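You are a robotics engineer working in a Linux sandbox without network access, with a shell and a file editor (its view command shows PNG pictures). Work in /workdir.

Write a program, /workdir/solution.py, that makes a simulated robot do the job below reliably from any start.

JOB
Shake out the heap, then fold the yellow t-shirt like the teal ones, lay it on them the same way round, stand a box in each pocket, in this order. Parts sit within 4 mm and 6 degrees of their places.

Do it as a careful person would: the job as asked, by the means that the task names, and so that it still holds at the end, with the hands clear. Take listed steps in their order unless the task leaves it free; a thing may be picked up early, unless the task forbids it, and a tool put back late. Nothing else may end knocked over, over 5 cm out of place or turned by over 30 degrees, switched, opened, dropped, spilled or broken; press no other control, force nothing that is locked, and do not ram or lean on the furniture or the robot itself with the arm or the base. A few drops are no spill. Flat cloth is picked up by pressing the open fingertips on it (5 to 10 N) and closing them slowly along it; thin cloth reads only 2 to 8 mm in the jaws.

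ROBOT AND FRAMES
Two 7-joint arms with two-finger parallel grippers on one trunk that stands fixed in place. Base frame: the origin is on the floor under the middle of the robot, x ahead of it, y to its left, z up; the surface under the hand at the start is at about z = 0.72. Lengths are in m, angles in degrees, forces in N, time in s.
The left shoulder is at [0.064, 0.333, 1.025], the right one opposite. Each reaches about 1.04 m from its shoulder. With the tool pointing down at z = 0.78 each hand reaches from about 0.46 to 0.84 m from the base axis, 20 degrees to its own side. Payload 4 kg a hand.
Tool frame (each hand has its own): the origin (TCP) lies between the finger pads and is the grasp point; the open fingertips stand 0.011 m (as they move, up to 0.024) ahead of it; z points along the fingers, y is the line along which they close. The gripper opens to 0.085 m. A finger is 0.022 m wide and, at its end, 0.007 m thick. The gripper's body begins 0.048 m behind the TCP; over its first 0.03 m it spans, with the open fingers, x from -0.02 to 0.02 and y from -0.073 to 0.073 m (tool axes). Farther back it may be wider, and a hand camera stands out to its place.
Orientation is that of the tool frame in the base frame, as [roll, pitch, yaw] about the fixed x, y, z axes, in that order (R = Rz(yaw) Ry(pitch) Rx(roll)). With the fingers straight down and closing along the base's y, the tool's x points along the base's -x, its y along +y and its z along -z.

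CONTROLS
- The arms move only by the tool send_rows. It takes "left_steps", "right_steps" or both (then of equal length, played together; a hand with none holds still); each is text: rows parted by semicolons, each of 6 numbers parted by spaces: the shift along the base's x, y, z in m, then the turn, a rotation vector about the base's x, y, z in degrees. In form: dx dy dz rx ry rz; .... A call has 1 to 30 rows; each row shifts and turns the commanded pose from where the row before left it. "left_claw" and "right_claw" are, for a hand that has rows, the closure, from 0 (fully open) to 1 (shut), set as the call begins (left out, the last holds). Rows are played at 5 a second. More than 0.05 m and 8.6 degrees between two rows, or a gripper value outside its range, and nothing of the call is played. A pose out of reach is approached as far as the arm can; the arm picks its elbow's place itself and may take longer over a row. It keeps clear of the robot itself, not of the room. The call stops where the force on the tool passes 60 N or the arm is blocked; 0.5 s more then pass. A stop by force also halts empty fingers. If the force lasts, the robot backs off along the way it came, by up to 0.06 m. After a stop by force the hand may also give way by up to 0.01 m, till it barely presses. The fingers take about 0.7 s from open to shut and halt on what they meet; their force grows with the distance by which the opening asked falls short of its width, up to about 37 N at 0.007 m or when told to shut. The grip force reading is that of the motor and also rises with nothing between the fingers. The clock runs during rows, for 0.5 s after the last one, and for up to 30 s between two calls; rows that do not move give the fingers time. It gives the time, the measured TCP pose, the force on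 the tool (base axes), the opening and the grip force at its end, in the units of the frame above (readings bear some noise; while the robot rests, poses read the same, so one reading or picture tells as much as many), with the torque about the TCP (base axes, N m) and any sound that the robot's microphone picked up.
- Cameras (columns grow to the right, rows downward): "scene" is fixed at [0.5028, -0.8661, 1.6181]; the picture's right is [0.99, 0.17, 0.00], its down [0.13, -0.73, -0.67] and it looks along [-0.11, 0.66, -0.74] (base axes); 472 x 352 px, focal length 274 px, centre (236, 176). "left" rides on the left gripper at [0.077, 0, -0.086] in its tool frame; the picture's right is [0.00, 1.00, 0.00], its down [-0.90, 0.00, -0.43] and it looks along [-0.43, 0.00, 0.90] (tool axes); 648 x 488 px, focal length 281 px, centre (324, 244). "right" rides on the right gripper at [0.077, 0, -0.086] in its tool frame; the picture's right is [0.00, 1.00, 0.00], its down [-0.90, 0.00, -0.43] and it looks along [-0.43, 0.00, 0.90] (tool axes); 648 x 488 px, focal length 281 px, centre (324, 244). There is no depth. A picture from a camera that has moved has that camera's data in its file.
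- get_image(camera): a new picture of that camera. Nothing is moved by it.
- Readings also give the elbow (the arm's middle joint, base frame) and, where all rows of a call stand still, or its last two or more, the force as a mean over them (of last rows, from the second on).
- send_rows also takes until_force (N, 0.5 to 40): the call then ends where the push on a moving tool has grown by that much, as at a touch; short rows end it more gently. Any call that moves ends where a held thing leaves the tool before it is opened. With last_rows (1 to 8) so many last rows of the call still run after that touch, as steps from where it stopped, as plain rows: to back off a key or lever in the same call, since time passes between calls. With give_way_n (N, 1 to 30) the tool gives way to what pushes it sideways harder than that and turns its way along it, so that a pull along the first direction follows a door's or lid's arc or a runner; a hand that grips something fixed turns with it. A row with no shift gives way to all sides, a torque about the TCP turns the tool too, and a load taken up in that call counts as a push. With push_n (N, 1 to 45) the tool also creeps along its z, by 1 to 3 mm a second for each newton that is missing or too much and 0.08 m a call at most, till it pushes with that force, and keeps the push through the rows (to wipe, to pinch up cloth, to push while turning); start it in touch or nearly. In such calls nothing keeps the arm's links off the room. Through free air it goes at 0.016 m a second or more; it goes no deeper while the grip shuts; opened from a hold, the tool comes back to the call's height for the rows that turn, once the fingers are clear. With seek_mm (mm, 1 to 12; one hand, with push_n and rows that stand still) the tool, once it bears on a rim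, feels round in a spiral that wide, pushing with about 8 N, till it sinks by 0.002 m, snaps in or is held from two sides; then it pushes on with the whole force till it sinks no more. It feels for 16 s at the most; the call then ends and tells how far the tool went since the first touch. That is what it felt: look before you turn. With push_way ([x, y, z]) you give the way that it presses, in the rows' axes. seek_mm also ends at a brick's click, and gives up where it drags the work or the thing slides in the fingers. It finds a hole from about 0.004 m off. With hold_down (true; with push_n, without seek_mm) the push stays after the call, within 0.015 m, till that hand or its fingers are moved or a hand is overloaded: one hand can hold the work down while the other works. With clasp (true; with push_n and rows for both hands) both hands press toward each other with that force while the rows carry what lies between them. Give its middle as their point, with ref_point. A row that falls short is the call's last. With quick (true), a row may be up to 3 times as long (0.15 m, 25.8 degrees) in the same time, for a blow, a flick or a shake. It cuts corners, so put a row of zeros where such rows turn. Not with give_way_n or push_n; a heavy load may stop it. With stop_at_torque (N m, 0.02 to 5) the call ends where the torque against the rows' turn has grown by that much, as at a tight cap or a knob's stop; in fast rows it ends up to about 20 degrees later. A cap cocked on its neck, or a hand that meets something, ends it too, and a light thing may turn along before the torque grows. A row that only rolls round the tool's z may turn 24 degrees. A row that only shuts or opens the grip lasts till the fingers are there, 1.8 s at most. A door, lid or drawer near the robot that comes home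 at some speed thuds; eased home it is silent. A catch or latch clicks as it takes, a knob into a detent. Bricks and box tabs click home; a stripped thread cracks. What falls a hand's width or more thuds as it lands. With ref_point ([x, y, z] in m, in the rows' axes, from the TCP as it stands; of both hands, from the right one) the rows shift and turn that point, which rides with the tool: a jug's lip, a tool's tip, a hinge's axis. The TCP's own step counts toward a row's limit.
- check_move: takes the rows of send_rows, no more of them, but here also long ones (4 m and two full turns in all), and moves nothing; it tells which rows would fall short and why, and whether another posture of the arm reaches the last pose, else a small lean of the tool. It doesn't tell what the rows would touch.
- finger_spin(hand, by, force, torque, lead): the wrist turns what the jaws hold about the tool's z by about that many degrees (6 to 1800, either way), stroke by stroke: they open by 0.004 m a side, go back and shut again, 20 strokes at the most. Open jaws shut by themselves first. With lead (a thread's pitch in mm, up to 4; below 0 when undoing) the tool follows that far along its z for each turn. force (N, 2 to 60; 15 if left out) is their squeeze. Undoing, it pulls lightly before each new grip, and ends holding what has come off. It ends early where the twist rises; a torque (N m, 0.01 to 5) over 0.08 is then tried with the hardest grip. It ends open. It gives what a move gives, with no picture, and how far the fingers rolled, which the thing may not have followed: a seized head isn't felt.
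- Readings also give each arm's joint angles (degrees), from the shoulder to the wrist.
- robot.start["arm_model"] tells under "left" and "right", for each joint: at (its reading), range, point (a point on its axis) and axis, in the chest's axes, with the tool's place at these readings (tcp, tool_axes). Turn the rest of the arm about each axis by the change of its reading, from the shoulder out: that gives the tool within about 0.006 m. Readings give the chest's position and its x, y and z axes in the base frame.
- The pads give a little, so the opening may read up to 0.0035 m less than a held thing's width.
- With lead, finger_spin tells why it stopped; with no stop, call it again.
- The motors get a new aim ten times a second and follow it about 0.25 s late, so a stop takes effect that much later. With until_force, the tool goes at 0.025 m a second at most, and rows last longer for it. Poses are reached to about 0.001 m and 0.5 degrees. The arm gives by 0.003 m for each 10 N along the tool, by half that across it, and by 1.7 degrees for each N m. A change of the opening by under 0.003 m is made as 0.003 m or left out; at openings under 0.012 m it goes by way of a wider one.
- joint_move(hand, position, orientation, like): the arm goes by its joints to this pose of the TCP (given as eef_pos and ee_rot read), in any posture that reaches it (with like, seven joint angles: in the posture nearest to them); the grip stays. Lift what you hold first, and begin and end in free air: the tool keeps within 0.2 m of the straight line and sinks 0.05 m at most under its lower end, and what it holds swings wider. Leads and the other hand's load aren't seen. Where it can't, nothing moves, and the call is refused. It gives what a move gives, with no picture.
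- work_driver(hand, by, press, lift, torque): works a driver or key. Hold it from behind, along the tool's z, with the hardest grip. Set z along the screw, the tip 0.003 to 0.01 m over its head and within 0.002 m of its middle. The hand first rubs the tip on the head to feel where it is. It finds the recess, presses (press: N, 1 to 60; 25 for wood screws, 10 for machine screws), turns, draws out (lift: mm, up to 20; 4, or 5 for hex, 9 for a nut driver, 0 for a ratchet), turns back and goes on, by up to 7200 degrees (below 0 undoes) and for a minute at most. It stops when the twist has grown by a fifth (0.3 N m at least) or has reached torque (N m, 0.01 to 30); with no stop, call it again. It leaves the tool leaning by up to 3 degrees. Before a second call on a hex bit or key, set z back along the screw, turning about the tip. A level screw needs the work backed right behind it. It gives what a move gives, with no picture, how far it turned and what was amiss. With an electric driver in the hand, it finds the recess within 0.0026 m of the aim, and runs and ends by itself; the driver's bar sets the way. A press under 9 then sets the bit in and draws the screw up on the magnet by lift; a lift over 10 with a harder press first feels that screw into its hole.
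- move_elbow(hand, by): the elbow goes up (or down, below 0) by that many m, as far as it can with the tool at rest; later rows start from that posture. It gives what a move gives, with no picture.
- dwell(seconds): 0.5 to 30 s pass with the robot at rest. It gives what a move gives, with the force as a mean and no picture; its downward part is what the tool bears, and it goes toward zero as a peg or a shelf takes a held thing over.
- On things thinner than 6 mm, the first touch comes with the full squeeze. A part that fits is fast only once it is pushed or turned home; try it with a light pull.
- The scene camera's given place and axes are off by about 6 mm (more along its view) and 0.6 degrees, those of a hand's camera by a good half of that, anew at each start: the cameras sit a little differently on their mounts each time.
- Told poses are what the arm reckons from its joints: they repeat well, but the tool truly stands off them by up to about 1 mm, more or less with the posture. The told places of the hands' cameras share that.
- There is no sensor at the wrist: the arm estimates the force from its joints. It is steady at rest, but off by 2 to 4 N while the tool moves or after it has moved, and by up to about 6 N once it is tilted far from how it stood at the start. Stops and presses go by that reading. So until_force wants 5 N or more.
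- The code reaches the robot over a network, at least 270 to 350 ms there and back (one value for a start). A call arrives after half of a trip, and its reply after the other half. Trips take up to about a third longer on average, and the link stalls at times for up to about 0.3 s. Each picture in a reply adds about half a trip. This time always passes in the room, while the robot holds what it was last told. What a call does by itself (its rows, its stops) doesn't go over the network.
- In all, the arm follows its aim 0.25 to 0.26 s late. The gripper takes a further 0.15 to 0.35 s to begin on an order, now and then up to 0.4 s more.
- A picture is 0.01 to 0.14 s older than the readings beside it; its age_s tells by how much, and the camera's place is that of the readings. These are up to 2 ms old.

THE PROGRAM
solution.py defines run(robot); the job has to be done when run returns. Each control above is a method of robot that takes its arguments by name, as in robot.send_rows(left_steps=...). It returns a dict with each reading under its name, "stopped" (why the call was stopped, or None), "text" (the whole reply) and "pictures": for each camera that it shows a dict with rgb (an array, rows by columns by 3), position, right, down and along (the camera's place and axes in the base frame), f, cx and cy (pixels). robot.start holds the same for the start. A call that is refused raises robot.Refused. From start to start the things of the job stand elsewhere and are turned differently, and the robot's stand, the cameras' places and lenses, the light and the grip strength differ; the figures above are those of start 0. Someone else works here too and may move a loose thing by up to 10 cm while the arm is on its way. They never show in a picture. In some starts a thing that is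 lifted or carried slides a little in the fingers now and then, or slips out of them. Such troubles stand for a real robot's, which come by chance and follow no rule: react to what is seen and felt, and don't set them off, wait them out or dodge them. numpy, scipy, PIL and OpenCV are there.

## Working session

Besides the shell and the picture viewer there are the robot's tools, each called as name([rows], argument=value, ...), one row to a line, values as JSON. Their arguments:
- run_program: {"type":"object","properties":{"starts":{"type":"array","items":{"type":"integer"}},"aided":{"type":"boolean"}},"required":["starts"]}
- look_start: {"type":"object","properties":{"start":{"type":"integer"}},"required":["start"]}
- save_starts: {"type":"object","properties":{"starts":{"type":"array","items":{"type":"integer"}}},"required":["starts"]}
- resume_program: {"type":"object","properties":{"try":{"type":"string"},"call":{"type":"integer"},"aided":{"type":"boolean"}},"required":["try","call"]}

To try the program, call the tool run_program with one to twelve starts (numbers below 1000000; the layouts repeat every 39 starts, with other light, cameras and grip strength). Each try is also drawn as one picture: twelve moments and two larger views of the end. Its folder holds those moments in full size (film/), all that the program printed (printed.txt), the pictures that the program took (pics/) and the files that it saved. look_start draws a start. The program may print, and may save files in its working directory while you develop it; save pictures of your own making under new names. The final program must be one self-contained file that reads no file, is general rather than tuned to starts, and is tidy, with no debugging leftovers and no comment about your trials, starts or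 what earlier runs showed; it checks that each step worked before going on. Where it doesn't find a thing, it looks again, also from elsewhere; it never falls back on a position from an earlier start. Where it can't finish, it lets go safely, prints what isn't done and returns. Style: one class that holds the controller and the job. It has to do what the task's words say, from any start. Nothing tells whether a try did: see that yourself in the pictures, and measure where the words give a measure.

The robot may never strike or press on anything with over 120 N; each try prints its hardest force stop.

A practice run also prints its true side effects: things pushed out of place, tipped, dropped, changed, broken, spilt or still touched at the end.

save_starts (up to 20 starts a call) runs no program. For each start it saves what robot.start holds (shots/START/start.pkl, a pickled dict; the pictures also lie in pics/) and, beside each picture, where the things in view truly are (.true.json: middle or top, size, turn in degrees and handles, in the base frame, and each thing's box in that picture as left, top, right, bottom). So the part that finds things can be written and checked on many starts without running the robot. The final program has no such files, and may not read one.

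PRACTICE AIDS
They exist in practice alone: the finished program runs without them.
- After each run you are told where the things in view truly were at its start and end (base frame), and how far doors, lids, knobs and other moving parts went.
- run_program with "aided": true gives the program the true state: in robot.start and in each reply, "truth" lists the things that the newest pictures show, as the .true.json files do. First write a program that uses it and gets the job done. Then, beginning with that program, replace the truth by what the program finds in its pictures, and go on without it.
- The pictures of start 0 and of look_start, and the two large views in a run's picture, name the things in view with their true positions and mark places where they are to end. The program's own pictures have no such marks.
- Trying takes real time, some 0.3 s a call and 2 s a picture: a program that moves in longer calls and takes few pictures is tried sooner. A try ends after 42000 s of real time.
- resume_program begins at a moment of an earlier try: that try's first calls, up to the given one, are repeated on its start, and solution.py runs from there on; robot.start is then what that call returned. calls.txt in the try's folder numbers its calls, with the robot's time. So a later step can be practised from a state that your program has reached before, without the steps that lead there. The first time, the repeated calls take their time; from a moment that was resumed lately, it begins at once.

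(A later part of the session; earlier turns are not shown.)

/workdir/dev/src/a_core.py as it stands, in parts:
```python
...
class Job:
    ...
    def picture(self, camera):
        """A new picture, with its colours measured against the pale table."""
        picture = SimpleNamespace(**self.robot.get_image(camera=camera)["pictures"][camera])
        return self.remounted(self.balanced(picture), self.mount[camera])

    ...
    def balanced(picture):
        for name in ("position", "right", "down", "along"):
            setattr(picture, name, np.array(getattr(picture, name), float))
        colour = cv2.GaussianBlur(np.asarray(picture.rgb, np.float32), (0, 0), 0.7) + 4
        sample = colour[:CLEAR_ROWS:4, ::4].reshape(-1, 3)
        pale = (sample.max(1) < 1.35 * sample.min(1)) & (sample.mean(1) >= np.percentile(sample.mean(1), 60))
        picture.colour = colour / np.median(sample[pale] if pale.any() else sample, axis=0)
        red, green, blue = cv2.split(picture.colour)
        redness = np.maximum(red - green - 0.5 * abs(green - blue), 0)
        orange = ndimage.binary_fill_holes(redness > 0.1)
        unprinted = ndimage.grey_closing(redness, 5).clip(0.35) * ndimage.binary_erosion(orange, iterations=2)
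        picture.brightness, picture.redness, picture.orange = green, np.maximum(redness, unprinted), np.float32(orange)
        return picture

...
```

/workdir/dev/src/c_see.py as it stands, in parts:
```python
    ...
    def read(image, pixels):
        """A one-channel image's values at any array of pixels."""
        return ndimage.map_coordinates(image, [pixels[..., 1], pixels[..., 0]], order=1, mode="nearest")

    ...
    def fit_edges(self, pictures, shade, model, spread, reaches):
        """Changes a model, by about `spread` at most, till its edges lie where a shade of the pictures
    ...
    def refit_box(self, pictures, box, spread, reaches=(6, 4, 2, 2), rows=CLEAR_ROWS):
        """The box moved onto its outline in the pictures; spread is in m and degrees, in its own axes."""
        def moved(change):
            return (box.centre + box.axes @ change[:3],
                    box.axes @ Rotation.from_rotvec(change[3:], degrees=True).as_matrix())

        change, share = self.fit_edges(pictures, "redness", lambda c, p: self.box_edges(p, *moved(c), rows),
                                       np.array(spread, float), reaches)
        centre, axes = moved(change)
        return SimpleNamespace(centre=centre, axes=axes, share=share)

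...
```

```bash
cd /workdir/dev; cat src/d_boxes.py; cat src/z_dev.py src/x3.py; cat mk.sh
```

```text
    # ------------------------------------------------------------------ looking at pockets and boxes

    def look(self, target, offset, yaw=180):
        """A picture of the target by the right hand's camera, from about that offset and at about that yaw."""
        grids = np.meshgrid(np.arange(30, 331, 15.0), np.arange(-45, 46, 5.0), np.arange(-60, 46, 5.0), [0, 0.04, 0.08, 0.14])
        *angles, drawn = (g.ravel() for g in grids)
        angles = np.transpose(angles)
        axes = self.frame(angles)
        camera = target + offset + drawn[:, None] * self.unit(self.at(SHOULDER["right"] + 0.45 * X - target, 0) + 1e-6)
        ray = ((target - camera)[:, None] @ axes)[:, 0]
        down, across = np.degrees(np.arctan2(ray[:, :2], ray[:, 2:])).T
        tcp = camera - axes @ CAMERA
        cost = (10 * self.strain("right", tcp, axes) + abs(down + 8) + 0.4 * abs(across) + 300 * drawn
                + 0.15 * abs(angles[:, 0] - yaw) + 0.2 * np.hypot(angles[:, 1], angles[:, 2]))
        self.stand({"right": np.c_[tcp, angles][np.argmin(cost)]})
        return self.picture("right")

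    def calibrate(self):
        """Finds the block, and from differently turned pictures of it, how the camera sits on the hand."""
        yaw = self.azimuth(self.collar) - 90
        near = self.at(self.pile - 0.19 * self.collar, POCKET_RIM)
        for height in (0.32, 0.38, 0.44):
            pictures = [self.look(near, height * Z)]
            block = self.find_block(pictures[0], near, yaw)
            if block is None:
                continue
            near = block[:3] + self.upright(block[3]) @ BLOCK_MIDDLE
            pictures += [self.look(near, np.array([x, y, 0.21]), turn)
                         for x, y, turn in ((0.02, 0.12, 255), (0.08, 0, 180), (0.02, -0.1, 105))]
            change, share = self.fit_edges(
                pictures, "brightness", lambda c, p: self.rim_edges(self.remounted(p, c[4:]), block + c[:4]),
                np.array([0.005, 0.005, 0.001, 1] + [0.004] * 3 + [0.005] * 3), (14, 10, 6, 4, 2, 2))
            self.note(f"calib {(block + change[:4]).round(4)} {change[4:].round(4)} {share:.2f}")
            if share > 0.6:
                self.block, self.mount["right"] = block + change[:4], change[4:]
                return
        raise self.Failed("the pockets are not to be seen")

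    def see_pockets(self):
        """Checks the block's place. Returns the pictures, and which pockets hold a box as they should."""
        for _ in range(3):
            pictures = [self.look(self.pockets(self.block).mean(0), np.array([0.02, y, 0.27])) for y in (0.07, -0.07)]
            block, share = self.refit_block(pictures, self.block, 0.002, (5, 3, 2))
            self.note(f"pockets {(block - self.block).round(4)} {share:.2f}")
            if share > 0.5:
                self.block = block
                return pictures, np.array([self.sits(pictures, k) for k in range(len(POCKETS))])
            block = self.find_block(self.look(self.block[:3], 0.4 * Z), self.block, self.block[3])
            if block is not None:
                self.block = self.refit_block(pictures, block, 0.005, (8, 5, 3))[0]
        raise self.Failed("the pockets are not to be seen")

    def seat(self, block, pocket, turn=0):
        """The pose of a box that stands in a pocket."""
        return SimpleNamespace(centre=self.pockets(block)[pocket] + BOX[2] / 2 * Z, axes=self.upright(block[3] + turn),
                               pocket=pocket, turn=turn, cost=3 * pocket)

    def sits(self, pictures, pocket):
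        seat = self.seat(self.block, pocket)
        if not self.orange(pictures, seat.centre[None]).all():
            return False
        box = self.refit_box(pictures, seat, [0.002] * 3 + [1.5] * 3)
        turn = np.degrees(Rotation.from_matrix(seat.axes.T @ box.axes).magnitude())
        self.note(f"sits {pocket} {((box.centre - seat.centre) * 1e3).round(1)} {turn:.1f} {box.share:.2f}")
        return box.share > 0.6 and np.linalg.norm(box.centre - seat.centre) < 0.004 and turn < 6

    def ground(self, seated):
        """Points 2 mm apart on the table, the tray, the pile and the boxes that are in their pockets."""
        points = self.pile - [0.35, 0.55, 0] + 0.002 * np.stack([*np.mgrid[:360, :520], np.zeros((360, 520))], -1)
        axes, heights = self.upright(self.block[3]), np.full(points.shape[:2], TABLE)
        things = [(self.at(self.block, 0) + 0.163 * axes[:, 1], (0.25, 0.39), POCKET_RIM), (self.pile, (0.21, 0.25), PILE_TOP + 0.04)]
        things += [(floor, BOX[:2], SEATED_TOP) for floor in self.pockets(self.block)[seated]]
        for middle, size, top in things:
            heights[(abs((points - middle) @ axes[:, :2]) < np.array(size) / 2).all(-1)] = top
        points[..., 2] = heights
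        return points

    def loose(self, pictures, ground):
        """Where on the ground loose boxes are, and a point under each."""
        raised = ndimage.maximum_filter(ground[..., 2] == SEATED_TOP, 11)
        covered = self.orange(pictures, ground + 0.02 * Z) & ~raised
        depth, feet = ndimage.gaussian_filter(0.002 * ndimage.distance_transform_edt(covered), 2), []
        while depth.max() > 0.008:
            feet.append(ground.reshape(-1, 3)[depth.argmax()])
            depth[np.linalg.norm((ground - feet[-1])[..., :2], axis=-1) < 0.036] = 0
        return covered, feet

    def survey_boxes(self, pictures, ground):
        """Looks for loose boxes to the tray's right, and failing that on it and to its left."""
        for y in (-0.24, 0, 0.26):
            pictures = pictures + [self.look(self.at(self.pile + [x, y, 0], TABLE), np.array([0, side, 0.46]))
                                   for x, side in ((-0.14, -0.07), (0.06, -0.07), (0.06, 0.1), (-0.14, 0.1))]
            covered, feet = self.loose(pictures, ground)
            if feet:
                return covered, sorted(feet, key=lambda foot: (-foot[2], foot[0]))
        raise self.Failed("no box is to be seen for the empty pockets")

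    def see_box(self, foot, ground):
        """The box near a point, or None, and the ground that its neighbours cover."""
        pictures = [self.look(foot + 0.03 * Z, np.array([x, y, 0.24])) for x, y in ((-0.06, 0.08), (0.04, 0.02), (-0.03, -0.09))]
        covered, feet = self.loose(pictures, ground)
        feet = [f for f in feet if np.linalg.norm((f - foot)[:2]) < 0.035]
        return (self.find_box(pictures, feet[0]) if feet else None), covered

    # ------------------------------------------------------------------ handling boxes

    def tool_for(self, box, grasp):
        """The TCP and the tool's axes that go with a box's pose, for a grasp in the box's frame."""
        return box.centre + (box.axes @ grasp.tcp[..., None])[..., 0], box.axes @ grasp.axes

    def grasps(self):
        """All grasps near an end of a box, across its width or its depth."""
        angles = np.array([(yaw, 0, lean) for yaw in (0, 90, 180, 270) for lean in range(-174, 181, 6)], float)
        axes = self.frame(angles)
        end = np.where(abs(angles[:, 2:]) > 90, -Z, Z)
        return SimpleNamespace(tcp=end * (BOX[2] / 2 - 0.017) - 0.012 * axes[..., 2], axes=axes,
                               width=abs(axes[..., 1]) @ BOX, lean=np.minimum(abs(angles[:, 2]), 180 - abs(angles[:, 2])))

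    def hindrance(self, box, grasps, play, heights):
        """For each grasp of a box, a cost that is zero where the arm reaches it and the hand, its jaws
        open by that much play, touches nothing."""
        tcp, axes = self.tool_for(box, grasps)
        finger = np.array([(x, s * y, z) for x in (-0.011, 0, 0.011) for s in (1, -1)
                           for y, z in ((0.002, 0.02), (0.007, 0.02), (0.008, 0), (0.012, -0.017), (0.026, -0.03))])
        body = [(x, y, -0.048) for x in (-0.02, 0.02) for y in np.linspace(-0.073, 0.073, 7)]
        body += [0.044 * self.way(a) + z * Z for a in range(0, 360, 45) for z in (-0.08, -0.12, -0.16)]
        body += [CAMERA + [x, y, z] for x in (-0.02, 0.02) for y in (-0.03, 0, 0.03) for z in (-0.02, 0.02)]
        spread = np.sign(finger * Y) * (grasps.width[:, None, None] + play) / 2
        points = tcp[:, None] + np.hstack([finger + spread, np.tile(body, (len(tcp), 1, 1))]) @ axes.transpose(0, 2, 1)
        depth = np.maximum(heights(points) + 0.001 - points[..., 2], 0).max(1)
        aloft = np.c_[tcp[:, :2], np.full(len(tcp), CARRY_HEIGHT)]
        return 1000 * depth + self.strain("right", tcp, axes) + self.strain("right", aloft, axes)

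    def goals(self, seated, heights):
        """Where a box may be put: into a pocket, or else on clear table, standing or lying, to be taken anew."""
        goals = [self.seat(self.block, k, turn) for k, floor in enumerate(self.pockets(self.block)) for turn in (0, 180)
                 if not seated[k] and heights(floor) <= POCKET_RIM]
        around = np.array([r * self.way(a) for r in (0.02, 0.05, 0.07) for a in range(0, 360, 20)])
        spots = [self.at(self.pile + [x, y, 0], TABLE) for y in (-0.33, -0.39) for x in np.arange(-0.2, 0.11, 0.05)]
        spots = [spot for spot in spots if heights(spot + around).max() == TABLE]
        for spot in sorted(spots, key=lambda spot: abs(np.linalg.norm((spot - SHOULDER["right"])[:2]) - 0.47))[:3]:
            goals += [SimpleNamespace(centre=spot + abs(axes[2]) @ BOX / 2 * Z, axes=axes, pocket=None,
                                      cost=100 + 100 * (axes[2, 2] < 0.5))
                      for axes in self.resting(range(0, 360, 30))]
        return goals

    def plan_box(self, box, covered, ground, seated):
        """The best (cost, grasp, goal) for a box."""
        own = (abs((ground + 0.02 * Z - box.centre) @ box.axes) < BOX / 2 + 0.006).all(-1)
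        others = ndimage.binary_opening(covered & ~own, iterations=3)
        tops = ndimage.maximum_filter(ground[..., 2] + 0.072 * others, 3)

        def heights(points):
            cells = np.clip(np.round((points - ground[0, 0])[..., :2] / 0.002).astype(int), 0, np.array(tops.shape) - 1)
            return tops[cells[..., 0], cells[..., 1]]

        grasps, options = self.grasps(), []
        taking = (30 * self.hindrance(box, grasps, 0.008, heights) + 0.4 * grasps.lean
                  + np.minimum(5 * self.hindrance(box, grasps, 0.02, heights), 30))
        goals = self.goals(seated, heights)
        putting = [30 * self.hindrance(goal, grasps, 0.008, heights) for goal in goals]
        for goal, there in zip(goals, putting):
            better = [costs for other, costs in zip(goals, putting) if other.cost < goal.cost - 50]
            costs = taking + there + goal.cost + ((there + np.min(better, axis=0)).min() if better else 0)
            for k in np.argsort(costs)[:3]:
                grasp = SimpleNamespace(tcp=grasps.tcp[k], axes=grasps.axes[k], width=grasps.width[k])
                ends = [self.unwound("right", self.aloft(self.as_pose(*self.tool_for(b, grasp)))) for b in (box, goal)]
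                path = np.linspace(*ends, 7)
                cost = (costs[k] + 3 * self.strain("right", path[:, :3], self.frame(path[:, 3:])).max()
                        + 0.04 * sum(abs(end[3] - 180) for end in ends))
                options.append((cost, grasp, goal))
        return min(options, key=lambda option: option[0], default=(np.inf, None, None))

    @staticmethod
    def aloft(pose):
        return np.r_[pose[:2], CARRY_HEIGHT, pose[3:]]

    def see_held(self, picture, grasp):
        """The grasp as it truly is, from how the box shows between the fingers."""
        pose = self.pose("right")
        axes = self.frame(pose[3:]) @ grasp.axes.T
        closing = abs(grasp.axes[:, 1])
        spread = np.r_[0.005 - 0.004 * closing, 1 + 6 * closing]
        box = self.refit_box([picture], SimpleNamespace(centre=pose[:3] - axes @ grasp.tcp, axes=axes),
                             spread, (36, 18, 8, 4, 3), rows=410)
        seen = SimpleNamespace(tcp=(pose[:3] - box.centre) @ box.axes, axes=box.axes.T @ self.frame(pose[3:]), width=grasp.width)
        self.note(f"held {((seen.tcp - grasp.tcp) * 1e3).round(1)} {Rotation.from_matrix(seen.axes @ grasp.axes.T).as_rotvec(degrees=True).round(1)} "
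                  f"{box.share:.2f} grip {self.now['right_grip_force']}")
        if box.share < 0.4:
            raise self.Failed("the box is not held as it should be")
        return seen

    def feel_down(self, pose):
        """Goes down to a pose, or till something is touched. Returns by how much it stays above it."""
        for _ in range(2):
            self.move({"right": [pose]}, step=0.005, until_force=7)
            if self.pose("right")[2] - pose[2] < 0.004 or self.now["right_wrist_force"][2] > 4:
                break
        return self.pose("right")[2] - pose[2]

    def take_box(self, box, grasp):
        """Looks at the box once more from just above it, grips it lightly and lifts it."""
        up = box.axes[:, np.argmax(abs(box.axes[2]))]
        back = np.r_[0.05 * up * np.sign(up[2]), 0, 0, 0]
        pose = self.as_pose(*self.tool_for(box, grasp))
        self.stand({"right": self.aloft(pose + back)})
        self.go({"right": [pose + back]}, {"right": grasp.width + 0.016}, rest=1)
        seen = self.refit_box([self.picture("right")], box, [0.002] * 3 + [1] * 3, (14, 8, 4, 3), rows=410)
        self.note(f"hover {((seen.centre - box.centre) * 1e3).round(1)} {seen.share:.2f}")
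        if seen.share < 0.45 or np.linalg.norm(seen.centre - box.centre) > 0.007:
            raise self.Failed("the box is no longer where it was")
        pose[:2] += (seen.centre - box.centre)[:2]
        self.go({"right": [pose + back / 1.6]})
        if self.feel_down(pose) > 0.005:
            raise self.Failed("something is in the fingers' way")
        self.jaws({"right": grasp.width - self.v["sq"]})
        self.jaws({"right": grasp.width - self.v["sq"]}, rows=2)
        self.gripping = True
        self.go({"right": [pose + back / 2, self.aloft(pose + back)]}, step=0.03)
        return self.see_held(self.picture("right"), grasp)

    def put_box(self, goal, grasp):
        """Lines the held box up with its goal by sight, lowers it and lets go. A box that meets a pocket's
        rim turns in the fingers, so it is looked at again when just inside, and else lifted to try anew."""
        def over(height):
            return self.as_pose(*self.tool_for(goal, grasp)) + np.r_[height * Z + nudge, 0, 0, 0]

        nudge = 0 * X
        self.go({"right": [self.aloft(over(0))]}, step=0.035)
        for _ in range(8):
            aim = over(POCKET_DEPTH + 0.008)
            self.go({"right": [aim]}, step=0.02, rest=1)
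            picture = self.picture("right")
            grasp = self.see_held(picture, grasp)
            if goal.pocket is not None:
                block, share = self.refit_block([picture], self.block, 0.001, (8, 4, 3))
                self.note(f"rim {((block - self.block) * 1e3).round(1)} {share:.2f}")
                goal = self.seat(block, goal.pocket, goal.turn) if share > 0.5 else goal
                if np.linalg.norm(self.wrap(over(POCKET_DEPTH + 0.008) - aim) / [1, 1, 2, 1000, 1000, 1000]) > 0.003:
                    continue
                self.go({"right": [over(POCKET_DEPTH + 0.003)]}, step=0.01, rest=1)
                self.note(f"aim {((self.pose('right') - over(POCKET_DEPTH + 0.003))[:3] * 1e3).round(1)}")
                above = self.feel_down(over(POCKET_DEPTH - 0.005))
                before, grasp = grasp, self.see_held(self.picture("right"), grasp)
                swing = goal.axes @ (before.axes @ grasp.axes.T @ -Z + Z) * BOX[2] + goal.axes @ (before.tcp - grasp.tcp)
                self.note(f"tried {above:.4f} {(swing * 1e3).round(1)}")
                if above > 0.003 or np.linalg.norm(swing) > 0.003:
                    nudge = nudge - 0.0007 * self.unit(self.at(swing, 0))
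                    self.go({"right": [self.shifted("right", 0.016 * Z)]})
                    continue
                grasp = before
            above = self.feel_down(over(-0.001))
            self.note(f"above {above:.4f}")
            if above < 0.008:
                return self.free_box(grasp)
        raise self.Failed("the box would not go down into its place")

    def free_box(self, grasp):
        self.jaws({"right": grasp.width + 0.01})
        self.gripping = False
        self.go({"right": [self.aloft(self.pose("right"))]}, step=0.025)

    def move_box(self, box, grasp, goal):
        """Takes a box to its goal. If that fails with the box in hand, puts it back where it was."""
        try:
            self.put_box(goal, self.take_box(box, grasp))
        except self.Failed as trouble:
            print(trouble)
            self.move({"right": [self.aloft(self.pose("right"))]}, step=0.025)
            if self.gripping and self.now["right_grip_force"] > 2:
                pose = self.as_pose(*self.tool_for(box, grasp))
                self.move({"right": [self.aloft(pose), pose + np.r_[0.04 * Z, 0, 0, 0]]}, step=0.03)
                self.feel_down(pose)
                self.free_box(grasp)
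            self.gripping = False

    def fill_pockets(self):
        self.calibrate()
        for _ in range(11):
            pictures, seated = self.see_pockets()
            if seated.all():
                return
            ground = self.ground(seated)
            covered, feet = self.survey_boxes(pictures, ground)
            options = []
            for foot in feet:
                box, near = self.see_box(foot, ground)
                if box:
                    options.append((*self.plan_box(box, covered | near, ground, seated), box))
                    self.report(box, *options[-1][:3])
                    if options[-1][0] < 100:
                        break
            cost, grasp, goal, box = min(options, key=lambda option: option[0], default=(np.inf,) * 4)
            if cost < 600:
                self.move_box(box, grasp, goal)
        raise self.Failed("not every pocket holds a box")

import time
_LOG=open('log.txt','w')
def print(*a):
    _LOG.write(' '.join(str(x) for x in a)+'\n'); _LOG.flush()
KEYS={(-0.047, 0.536): 0, (0.01, 0.445): 1, (0.2, 0.506): 2, (0.042, 0.401): 3, (0.012, 0.524): 4, (0.072, 0.533): 5, (-0.071, 0.522): 6, (-0.01, 0.455): 7, (0.005, 0.472): 8, (0.039, 0.489): 9, (0.009, 0.47): 10, (0.063, 0.451): 11, (0.074, 0.523): 12, (0.065, 0.47): 13, (-0.041, 0.434): 14, (0.039, 0.44): 15, (-0.017, 0.471): 16, (0.019, 0.491): 17, (-0.008, 0.472): 18, (0.05, 0.449): 19, (0.041, 0.488): 20, (-0.079, 0.208): 21, (-0.003, 0.499): 22, (0.087, 0.497): 23, (0.002, 0.47): 24, (0.026, 0.421): 25, (-0.032, 0.334): 26, (0.015, 0.464): 27, (0.08, 0.499): 28, (0.066, 0.458): 29, (-0.003, 0.545): 30, (-0.051, 0.468): 31, (0.115, 0.452): 32, (0.021, 0.519): 33, (0.071, 0.527): 34, (0.058, 0.494): 35, (0.021, 0.497): 36, (-0.029, 0.523): 37, (0.0, 0.448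): 38}
class Spy:
    def __init__(s,r): s.r=r; s.start=r.start; s.Refused=r.Refused; s.n=0; s.truth=r.start.get('truth')
    def __getattr__(s,k):
        def f(**a):
            s.n+=1; o=getattr(s.r,k)(**a)
            if k=='get_image':
                s.truth=o.get('truth'); T=[t for t in s.truth or [] if t['name'].startswith('yellow')]
                T and a['camera']=='left' and print('  #%d pic'%s.n,a['camera'],*([ 'open',T[0]['lies_open'],'top',T[0]['top_z'],'neck',T[0]['neck'],'own',T[0]['own_corners']] if T else []))
            else:
                odd=[q[:60] for q in o if 'out of reach' in q or 'short' in q]
                if odd or o['stopped'] and 'as was asked' not in o['stopped']: print('  #%d !!'%s.n,odd,(o['stopped'] or '')[:90],*[np.round(o[h+'_joint angles']).astype(int).tolist() for h in HANDS])
            return o
        return f
class Dev(Job):
    def note(s,tag):
        o=s.now; print('#%d t=%.0f'%(s.robot.n,o['time']),tag,*['| %s %s F%s gap %.4f j%s'%(h[0],np.round(s.pose(h)*[1e3,1e3,1e3,1,1,1]).astype(int).tolist(),np.round(o[h+'_wrist_force']).astype(int).tolist(),o[h+'_finger_gap'],np.round(o[h+'_joint angles'][2::2]+o[h+'_joint angles'][5:6]).astype(int).tolist()) for h in HANDS if o[h+'_finger_gap']<0.075])
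    def report(s,box,cost,grasp,goal):
        T=[t for t in s.robot.truth or [] if t['name']=='wafer cube box']; e=''
        if T: q=min(T,key=lambda q:np.linalg.norm(q['centre']-box.centre)); e='err %s yaw %d truetilt %d'%(((box.centre-q['centre'])*1e3).round(1),s.wrap(s.azimuth(box.axes[:,0])-q['yaw'],180),q['tilt'])
        print('box',box.centre.round(3),'tilt %d share %.2f'%(np.degrees(np.arccos(box.axes[2,2])),box.share),e,'cost %.0f'%cost,*([] if goal is None else [goal.pocket,round(grasp.width,3),*[np.round(s.as_pose(*s.tool_for(b,grasp))*[1e3,1e3,1e3,1,1,1]).astype(int).tolist() for b in (box,goal)]]))
def which(o): return min(KEYS.items(),key=lambda kv:abs(kv[0][0]-o['left_eef_pos'][1])+abs(kv[0][1]-o['right_eef_pos'][0]))[1]
def resumed(robot,tx,ty,**v):
    j=Dev(Spy(robot)); j.v=v; j.collar=X; j.pile=np.array([tx+0.052,ty+0.003,PILE_TOP]); front=j.pile[0]-0.255
    j.near=float(np.clip(0.31,front+0.005,front+0.04)); j.area=np.array([j.near+BODY_LENGTH/2,j.pile[1]+0.45,TABLE]); return j
def run(robot):
    j=Dev(Spy(robot)); j.v={'sq':{6:.005,7:.004,5:.007,21:.004,24:.005,2:.02,11:.004,26:.004,27:.005,31:.004,16:.003,12:.004}.get(which(j.now),.004)}
    try: j.survey(); j.fill_pockets()
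    except j.Failed as e: print('FAILED',e)
    j.note('end')
#!/bin/bash
cd /workdir/dev/src; cat "$@" > /workdir/solution.py; python3 -m py_compile /workdir/solution.py
```

```bash
cd /workdir/dev; cat src/b_cloth.py; cat src/x2.py
```

```text
    # ------------------------------------------------------------------ looking about

    def see_pile(self, near, distance):
        """The teal pile's middle, length, width and collar direction, or None."""
        self.stand({"right": self.view_pose("right", near, distance, 6)})
        pile = self.patch(self.picture("right"), self.is_teal, self.at(near, PILE_TOP - 0.008), half=0.6, least=0.02)
        if not (pile and pile.whole):
            return None
        middle, sizes, angle = cv2.minAreaRect(pile.outline[:, :2].astype(np.float32))
        up = self.way(angle if sizes[0] > sizes[1] else angle + 90)
        badge = pile.points[pile.colour[:, 0] > pile.colour[:, 1]]
        crease = badge.mean(0) - pile.centre if len(badge) > 30 else -X
        return SimpleNamespace(middle=self.at(middle, PILE_TOP), up=-np.sign(up @ crease) * up,
                               length=max(sizes), width=min(sizes))

    def survey(self):
        """Finds the pile, and from it the clear table on its left where the shirt is worked."""
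        spots = [self.at(spot, TABLE) for spot in ((0.52, -0.33), (0.65, -0.3), (0.42, -0.3), (0.55, -0.1), (0.55, -0.55))]
        self.swing_to("left", self.view_pose("left", np.array([0.62, 0.35, TABLE]), 0.6))
        self.swing_to("right", self.view_pose("right", spots[0], 0.6, 6))
        pile = next(filter(None, (self.see_pile(spot, 0.6) for spot in spots)), None)
        if pile is None:
            raise self.Failed("the teal pile is not to be seen")
        self.pile, self.collar = pile.middle, pile.up
        front = self.pile[0] - 0.255
        self.near = float(np.clip(0.31, front + 0.005, front + 0.04))
        self.area = np.array([self.near + BODY_LENGTH / 2, self.pile[1] + 0.45, TABLE])

    def parked(self, hand):
        if hand == "right":
            return self.view_pose(hand, self.pile, 0.42, 6)
        place = np.array([0.42, self.area[1] + 0.42, 1.05])
        return self.plan(hand, [(place, -Z)], self.azimuth(place - SHOULDER[hand]) + 90)[0]

    def see_shirt(self):
        """The shirt from above. Looks where it should be, then round about, and centres it."""
        spots = [self.area + shift for shift in (0 * X, 0.15 * X + 0.25 * Y, -0.1 * X + 0.25 * Y, -0.25 * Y)]
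        for _ in range(7):
            spot = spots.pop(0)
            self.stand({"left": self.view_pose("left", spot, 0.58), "right": self.parked("right")})
            shirt = self.patch(self.picture("left"), self.is_yellow, spot + 0.003 * Z, half=0.7)
            if shirt and shirt.whole and np.linalg.norm(shirt.centre - spot) < 0.16:
                return shirt
            if shirt:
                spots.insert(0, self.at(shirt.centre, TABLE))
            if not spots:
                break
        raise self.Failed("the yellow shirt is not to be seen")

    # ------------------------------------------------------------------ handling cloth

    def pinch(self, plans, inward, opening=0.035, level=TABLE):
        """Presses the open fingertips on the cloth at each plan's first pose and shuts them."""
        hands = list(plans)
        for attempt in range(3):
            ways = {}
            for h in hands:
                pose = plans[h][0] + np.r_[0.006 * attempt * inward[h], 0, 0, 0]
                pose[2] = level + 0.0015 - 0.0008 * attempt + self.finger_drop(self.frame(pose[3:]), opening)
                ways[h] = [pose + np.r_[height * Z, 0, 0, 0] for height in (0.02 if attempt else 0.08, 0.01, 0.003, 0)]
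            if attempt:
                self.jaws(dict.fromkeys(hands, opening))
            self.go(ways, dict.fromkeys(hands, opening))
            self.note("press")
            self.jaws(dict.fromkeys(hands, 0))
            self.move({h: [self.shifted(h, 0.012 * Z)] for h in hands}, rest=1)
            self.note("pinched")
            hands = [h for h in hands if not self.holds(h)]
            if not hands:
                return
        raise self.Failed("the fingers did not catch the cloth")

    def holds(self, hand):
        return 0.0011 < self.gap(hand) < 0.028

    def carry(self, ways, **options):
        self.go(ways, **options)
        if not all(self.holds(h) for h in ways):
            raise self.Failed("the cloth slipped from the fingers")

    def release(self, strokes, opening=0.03):
        """Opens, strokes each edge down the given way, and rises."""
        self.jaws(dict.fromkeys(strokes, opening))
        self.go({h: [self.eased(h, stroke + 0.004 * Z), self.eased(h, stroke + 0.06 * Z),
                     self.eased(h, stroke + 0.13 * Z - 0.04 * X * (self.pose(h)[0] > self.pile[0]))]
                 for h, stroke in strokes.items()}, step=0.03)

    def shake(self, hands):
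        """Flicks what hangs from the hands up and down, and lets it come to rest."""
        flick = [[-0.04, 0, 0.08], [0, 0, 0], [0.04, 0, -0.08], [0, 0, 0]]
        rows = np.pad(np.array(flick * 2 + [[0, 0, 0]] * 3, float), ((0, 0), (0, 3)))
        if self.send(dict.fromkeys(hands, rows), quick=True) or not all(self.holds(h) for h in hands):
            raise self.Failed("the cloth slipped from the fingers")

    def stretch(self):
        """Draws the hands apart till the cloth between them is taut."""
        self.move({h: [self.shifted(h, 0.03 * SIDE[h] * Y)] for h in HANDS}, step=0.005, until_force=5)
        self.note("stretch")
        self.carry({h: [self.shifted(h, -0.003 * SIDE[h] * Y)] for h in HANDS})

    def hang_and_drag(self, tip):
        """Lifts the shirt by one tip, shakes it, and draws it out leftward along the table."""
        middle = self.area
        grasp = self.at(tip.place + 0.022 * tip.inward, TABLE)
        hand = "left" if grasp[1] > self.area[1] - 0.12 else "right"
        line = [(-0.23, 1.23), (-0.20, 1.15), (0.15, 0.80), (0.225, TABLE + 0.015)]
        points = [(grasp, -Z), (self.at(0.75 * grasp + 0.25 * middle, 1.05), -Z), (self.at(middle - 0.04 * X, 1.33), -Z)]
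        points += [(self.at(middle + y * Y, z), -Z) for y, z in line]
        plan = self.plan(hand, points, self.azimuth(tip.inward) + 90, slack=45)
        if hand == "right":
            self.stand({"left": self.parked("left")})
        self.pinch({hand: plan}, {hand: tip.inward})
        self.carry({hand: [plan[1], plan[2] + np.r_[0.04, 0, -0.08, 0, 0, 0]]})
        self.shake([hand])
        self.carry({hand: plan[3:]}, step=0.04)
        self.release({hand: 0.01 * Y})

    def hang(self, grasps, height, width=None):
        """Lifts the shirt by two (place, inward) grasps at the table's near side, and shakes it.
        Without a width to hold it at, the hands feel for it."""
        grasps = dict(zip(HANDS, sorted(grasps, key=lambda grasp: -grasp[0][1])))
        left, right = (grasps[h][0] for h in HANDS)
        span = width or np.linalg.norm(left - right) - 0.01
        turn = np.clip(90 - self.azimuth(left - right), -60, 60)
        line = [((left + right)[0] / 4 + self.near / 2, 0.65 * height), (self.near - 0.02, height)]
        plans = {}
        for h in HANDS:
            points = [(np.array([x, self.area[1] + SIDE[h] * span / 2, TABLE + z]), -Z, turn) for x, z in line]
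            plans[h] = self.plan(h, [(self.at(grasps[h][0], TABLE), -Z)] + points, -turn, slack=30, camera=SIDE[h] * Y)
        self.pinch(plans, {h: grasps[h][1] for h in HANDS})
        self.carry({h: plans[h][1:] for h in HANDS})
        if width is None:
            self.stretch()
        self.shake(HANDS)
        self.note("hanging")

    def lay(self, line, step=0.04):
        """Takes both hands along a line of (x from the near side, height over the table)."""
        self.carry({h: [self.fit(h, np.array([self.near + x, self.fingertips(h)[1], TABLE + z]), -Z, self.pose(h)[3])[0]
                        for x, z in line] for h in HANDS}, step=step)

    # ------------------------------------------------------------------ shaking out

    def best_tip(self, shirt):
        """A sharp corner that sticks out far, rather one on the far side."""
        tips = self.corners(shirt) or self.corners(shirt, bluntest=179)
        return max(tips, key=lambda t: np.linalg.norm(t.place - shirt.centre) + 0.0004 * (120 - max(t.angle, 80))
                   + 0.12 * t.place[0])

    def lay_by_sleeves(self, shirt):
        """Hangs the drawn-out shirt by its two ends and lays it down away from the robot. The hands
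        back up as they land, so that the collar, which hangs over, comes to lie outward."""
        tips = self.corners(shirt)
        first = max(tips, key=lambda t: t.place[1])
        second = max(tips, key=lambda t: np.linalg.norm(t.place - first.place))
        self.hang([(t.place + 0.02 * t.inward, t.inward) for t in (first, second)], 0.40)
        self.lay_down()

    def lay_down(self):
        self.lay([(-0.06, 0.33), (0.17, 0.11), (0.24, 0.09)])
        self.lay([(0.24, 0.085), (0.235, 0.06), (0.205, 0.012), (0.25, 0.012)], step=0.025)
        self.release(dict.fromkeys(HANDS, 0 * X))

    def lay_by_hem(self, hem):
        grasps = []
        for end in hem.ends:
            inward = self.unit(hem.origin - end)
            grasps.append((end + 0.02 * inward + 0.016 * hem.up, self.unit(inward + hem.up)))
        self.hang(grasps, 0.47, width=0.28)
        self.lay([(0.36, 0.47), (0.39, 0.42), (0.08, 0.06), (0.01, 0.012)])
        self.release(dict.fromkeys(HANDS, -0.025 * X))

    def draw_by_shoulders(self, shirt, neck):
        """Draws the shoulders away from the hem, low over the table, till no pleat is left."""
        body = shirt.points[shirt.points[:, 0] < shirt.points[:, 0].min() + 0.15]
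        x = max(body[:, 0].min(), self.near - 0.01) + BODY_LENGTH - 0.03
        plans, inward = {}, {}
        for h, i in zip(HANDS, (len(neck.line) - 33, 32)):
            inward[h] = np.cross(Z, self.unit(neck.line[i + 8] - neck.line[i - 8]))
            grasp = self.at(neck.line[i] + 0.016 * inward[h], TABLE)
            goal = np.array([x, body[:, 1].mean() + 0.113 * SIDE[h], TABLE])
            points = [(grasp, -Z), (0.7 * grasp + 0.3 * goal + 0.035 * Z, -Z), (0.1 * grasp + 0.9 * goal + 0.025 * Z, -Z),
                      (goal + 0.012 * Z, self.slant(-X, 15))]
            plans[h] = self.plan(h, points, 0, slack=30, camera=SIDE[h] * Y)
        self.pinch(plans, inward)
        self.carry({h: plans[h][1:] for h in HANDS}, step=0.025)
        self.note("drawn")
        self.release(dict.fromkeys(HANDS, 0.025 * X))

    def shake_out(self):
        """Works the shirt till it lies flat on its face. Returns the patch and its frame."""
        last = None
        for _ in range(self.v.get("turns", 9)):
            shirt = self.see_shirt()
            hem = self.find_hem(shirt)
            neck = self.find_neck(shirt) if shirt.area > 0.055 else None
            self.note(f"state last={last} area={shirt.area:.3f} " + (f"neck={neck.rough:.4f} " if neck else "") + (
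                f"miss={np.round(hem.missing, 3)} rough={hem.rough:.3f} w={hem.width:.3f} skew={hem.skew:.2f} "
                f"cover={self.body_cover(shirt, hem):.3f} print={self.print_share(shirt, hem, 0.15, 0.35):.3f}" if hem else ""))
            try:
                if last == "shoulders" and hem and self.print_share(shirt, hem, 0.15, 0.35) > 0.02:
                    self.hang_and_drag(max(self.corners(shirt, bluntest=179), key=lambda t: t.place @ (0.4 * hem.up - hem.across)))
                    last = "drag"
                elif last == "shoulders" and hem and self.body_cover(shirt, hem) > 0.94 and hem.skew < 0.09:
                    return shirt, hem
                elif neck and abs(neck.up[0]) > 0.45:
                    self.lay_by_shoulders(neck)
                    last = "shoulders"
                elif hem and max(hem.missing) < 0.02 and abs(hem.up[0]) > 0.7:
                    self.lay_by_hem(hem)
                    last = "hem"
                elif last == "drag" and len(self.corners(shirt)) > 1:
                    self.lay_by_tips(shirt)
                    last = "tips"
                else:
                    self.hang_and_drag(self.best_tip(shirt))
                    last = "drag"
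            except self.Failed as trouble:
                print(trouble)
                self.let_go()
                last = None
        raise self.Failed("the shirt would not lie flat")

    def let_go(self):
        """Lowers whatever cloth is still held onto the clear table, opens and rises."""
        holding = [h for h in HANDS if self.holds(h)]
        empty = [h for h in HANDS if h not in holding]
        if empty:
            self.move({h: [self.eased(h, 0.05 * Z), self.parked(h)] for h in empty})
        if holding:
            middle = np.mean([self.fingertips(h) for h in holding], axis=0)
            if middle[2] > TABLE + 0.08:
                shift = self.at(self.area - middle, 0)
                self.move({h: [self.eased(h, shift), self.eased(h, shift + (TABLE + 0.08 - middle[2]) * Z)]
                           for h in holding})
            self.jaws(dict.fromkeys(holding, 0.04))
            self.move({h: [self.eased(h, 0.12 * Z)] for h in holding})

    # ------------------------------------------------------------------ folding

    def arc(self, grasp, landing, height, lean, side_lean=0 * X):
        """Fingertip points that turn a flap over from grasp to landing."""
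        back = self.unit(self.at(grasp - landing, 0))
        points = []
        for share in np.linspace(0, 1, 9):
            place = grasp + (landing - grasp) * (1 - np.cos(np.pi * share)) / 2 + height * np.sin(np.pi * share) * Z
            points.append((place, self.unit(self.slant(back, lean * share) + side_lean)))
        return points

    def edge(self, shirt, frame, side, v, band=0.012):
        """How far the outline reaches to one side at the height v."""
        us, vs = self.local(shirt.outline, frame)
        there = abs(vs - v) < band
        if not there.any():
            raise self.Failed("the shirt is not where it was")
        return (side * us[there]).max()

    def fold_side(self, shirt, frame, side, line):
        outward = side * frame.across
        us, vs = self.local(shirt.outline, frame)
        k = np.argmax(side * us + 0.35 * vs - 9 * (vs < 0.22))
        sleeve = min(vs[k] - 0.008, 0.35)
        spots = []
        for v, lands in ((0.028, 0.012), (sleeve, 0.018)):
            u = self.edge(shirt, frame, side, v, 0.004) - 0.014
            base = self.at(frame.origin + v * frame.up, TABLE)
            spots.append(self.arc(base + u * outward, base + (2 * line - u + 0.012) * outward + lands * Z,
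                                  0.75 * (u - line), 45))
        spots.sort(key=lambda points: -points[0][0][0])
        far = "left" if outward[1] > 0 else "right"
        plans = {h: self.plan(h, points, self.azimuth(outward), slack=45, camera=X)
                 for h, points in zip((far, OTHER[far]), spots)}
        self.pinch(plans, dict.fromkeys(plans, -outward))
        self.carry({h: plan[1:] for h, plan in plans.items()})
        self.release(dict.fromkeys(plans, -0.025 * outward))

    def end(self, shirt, frame, sign, u, band=0.012):
        us, vs = self.local(shirt.outline, frame)
        there = abs(us - u) < band
        if not there.any():
            raise self.Failed("the shirt is not where it was")
        return sign * (sign * vs[there]).max()

    def profile(self, shirt, frame):
        us, vs = self.local(shirt.outline, frame)
        ticks = np.arange(vs.min() + 0.02, vs.max() - 0.01, 0.04)
        self.note(f"v {vs.min():.3f} {vs.max():.3f} u+ {[int(1000 * self.edge(shirt, frame, 1, v)) for v in ticks]} u- {[int(1000 * self.edge(shirt, frame, -1, v)) for v in ticks]}")

    def fold_half(self, shirt, frame, sign):
        """Turns the collar end (sign 1) or the hem end (-1) over onto the other."""
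        us, vs = self.local(shirt.outline, frame)
        low, high = self.end(shirt, frame, -1, 0, 0.06), vs.max()
        line = (low + high) / 2 - 0.008
        middle = np.median([self.edge(shirt, frame, 1, v) - self.edge(shirt, frame, -1, v) for v in (0.05, 0.15, 0.25, 0.35)]) / 2
        plans = {}
        for h in HANDS:
            u = middle + 0.07 * SIDE[h] * np.sign(frame.across[1])
            v = self.end(shirt, frame, sign, u, 0.004) - sign * 0.014
            base = self.at(frame.origin + u * frame.across, TABLE)
            points = self.arc(base + v * frame.up, base + (2 * line - v + sign * 0.015) * frame.up + 0.028 * Z,
                              0.7 * abs(v - line), 30, -0.2 * SIDE[h] * Y)
            plans[h] = self.plan(h, points, self.azimuth(frame.up), slack=15, camera=SIDE[h] * Y)
        self.pinch(plans, dict.fromkeys(plans, -sign * frame.up), opening=0.04, level=TABLE + 0.001)
        self.carry({h: plan[1:] for h, plan in plans.items()})
        self.note("half")
        self.release({h: -self.v["hs"] * sign * frame.up + 0.008 * Z for h in HANDS})

    def fold(self, shirt, hem):
        neck = self.find_neck(shirt)
        up = self.unit(neck.origin - hem.origin) if neck else hem.up
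        frame = SimpleNamespace(origin=hem.origin, up=up, across=np.cross(Z, up))
        self.profile(shirt, frame)
        for side in (1, -1):
            self.fold_side(shirt, frame, side, 0.097)
            shirt = self.see_shirt()
            self.profile(shirt, frame)
        sign = self.v["over"]
        self.fold_half(shirt, frame, sign)
        shirt = self.see_shirt()
        self.profile(shirt, frame)
        return shirt, frame, sign

    def lay_on_pile(self, shirt, frame, sign):
        pile = self.see_pile(self.pile, 0.42)
        self.note(f"pile {pile}")
        by_crease = self.v["crease"]
        opening, inset = self.v["w"]
        us, vs = self.local(shirt.outline, frame)
        middle = (np.percentile(us, 5) + np.percentile(us, 95)) / 2
        length = vs.max() - vs.min()
        held = sign if by_crease else -sign
        outward = held * frame.up
        ahead = -pile.up if by_crease else pile.up
        turn = self.wrap(self.azimuth(-pile.up) - self.azimuth(frame.up))
        v = self.end(shirt, frame, held, middle, 0.012) - held * inset
        hang = abs(v - (vs.min() if held > 0 else vs.max()))
        grasp = self.at(frame.origin + middle * frame.across + v * frame.up, TABLE)
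        foot = pile.middle - ahead * length / 2
        aloft = self.at(grasp - 0.6 * hang * outward, PILE_TOP + hang + 0.05)
        points = [(grasp, -Z), (grasp - 0.25 * hang * outward + 0.6 * hang * Z, -Z), (aloft, -Z),
                  (self.at(self.pile + 0.24 * Y, aloft[2]), -Z, turn),
                  (foot - ahead * 0.015 + (hang + 0.05) * Z, -Z, turn),
                  (foot - ahead * 0.015 + (hang + 0.005) * Z, -Z, turn),
                  (foot + ahead * 0.55 * hang + 0.55 * hang * Z, -Z, turn),
                  (foot + ahead * 0.9 * hang + 0.22 * hang * Z, self.slant(-ahead, 15), turn),
                  (foot + ahead * hang + 0.012 * Z, self.slant(-ahead, 30), turn)]
        plan = self.plan("right", points, self.azimuth(frame.up), camera=-Y)
        self.stand({"left": self.parked("left")})
        self.pinch({"right": plan}, {"right": -outward}, opening=opening, level=TABLE + 0.002)
        self.carry({"right": plan[1:3]}, step=0.035)
        self.picture("scene")
        self.carry({"right": plan[3:5]}, step=0.035, rest=4)
        self.picture("scene")
        self.carry({"right": plan[5:]}, step=0.025)
        self.note("laid")
        self.picture("scene")
        self.release({"right": 0.03 * ahead + 0.005 * Z}, opening=0.045)
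        for slope in (4, 40):
            self.go({"right": [self.view_pose("right", self.pile, 0.36, slope)]}, {"right": MAX_OPENING})
            self.picture("right")
        self.note("done")
def run(robot):
    j=resumed(robot,0.51,-0.33,over=-1,hs=0.02,crease=1,w=(.06,.024))
    j.lay_down()
    sh=j.see_shirt(); j.draw_by_shoulders(sh,j.find_neck(sh)); sh=j.see_shirt()
    j.lay_on_pile(*j.fold(sh,j.find_hem(sh)))
```

View /workdir/dev/a.png

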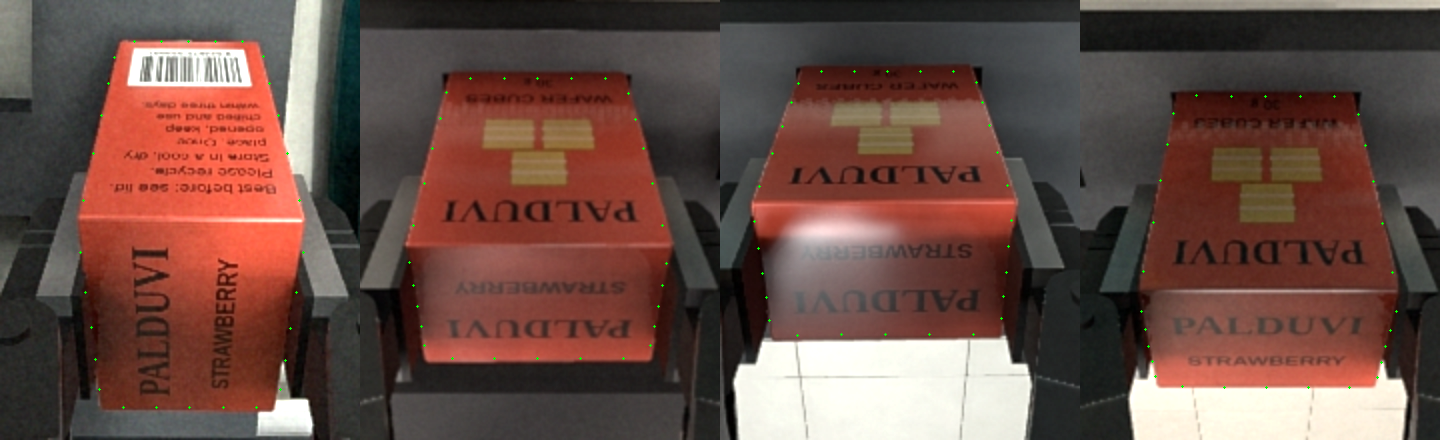

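```bash
cd /workdir/dev; python3 - <<'E'
p='src/a_core.py'; s=open(p).read()
old=s[s.index("        unprinted = ndimage.grey_closing"):s.index("        return picture\n\n    @staticmethod\n    def remounted")]
new='''        inner = ndimage.binary_erosion(orange, iterations=2)
        border = ndimage.distance_transform_edt(inner, return_distances=False, return_indices=True)
        picture.unprinted = np.where(inner, ndimage.maximum_filter(redness, 3)[tuple(border)], redness)
        picture.brightness, picture.redness, picture.orange = green, redness, np.float32(orange)
'''
s=s.replace(old,new); open(p,'w').write(s)
p='src/c_see.py'; s=open(p).read()
s=s.replace('self.fit_edges(pictures, "redness"','self.fit_edges(pictures, "unprinted"'); open(p,'w').write(s)
E
python3 p8.py
```

```text
7 53 w 0.034 bottom [ 2.4 15.3  8.9] lowest -1.2 rot [22.7 -2.7  2.1] 0.83 0.96
7 88 w 0.034 bottom [2.4 9.1 2.9] lowest -2.8 rot [11.8 -2.9  0.5] 0.8 0.96
7 164 w 0.034 bottom [ 2.7 11.9  5.2] lowest -1.7 rot [14.8 -2.7  0.7] 0.83 0.96
7 242 w 0.034 bottom [2.2 9.  3.2] lowest -2.8 rot [12.2 -2.8  1.6] 0.77 0.96
6 82 w 0.048 bottom [ 2.5 -0.1 -0.3] lowest -1.0 rot [-0.1 -2.4  0.3] 0.77 0.53
6 244 w 0.048 bottom [3.3 0.  0.2] lowest -1.7 rot [-0.3 -6.1 -0.3] 0.7 0.74
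6 403 w 0.048 bottom [ 5.9 -0.6  0.5] lowest -1.7 rot [ 0.1 -7.  -0.2] 0.77 0.76
6 545 w 0.048 bottom [ 6.6 -0.2  1.5] lowest -0.7 rot [-0.3 -6.9 -0. ] 0.67 0.79
5 45 w 0.048 bottom [ 1.7  0.4 -1. ] lowest -1.3 rot [-0.4 -0.6  0.6] 0.77 0.9
5 133 w 0.034 bottom [  0.9 -15.8   7.8] lowest -2.5 rot [-24.1  -1.6  -0.5] 0.77 0.95
5 408 w 0.034 bottom [-0.7 -0.2 -0.7] lowest -0.8 rot [0.  0.2 0.4] 0.75 0.84
5 439 w 0.034 bottom [ 1.6 -0.4 -0.8] lowest -1.3 rot [-0.7  0.7  0.1] 0.75 0.85
21 67 w 0.048 bottom [1.4 0.4 0.1] lowest 0.1 rot [-0.1 -0.  -0.4] 0.97 0.83
21 147 w 0.048 bottom [ 1.5  0.4 -0.3] lowest -0.4 rot [-0.2  0.1  0. ] 0.8 0.88
21 216 w 0.048 bottom [ 1.7 -0.4 -0.9] lowest -1.2 rot [-0.1 -1.2 -0.1] 0.83 0.91
21 360 w 0.048 bottom [ 1.3  1.  -0.1] lowest -0.4 rot [ 0.1 -0.7 -0.2] 0.93 0.68
```

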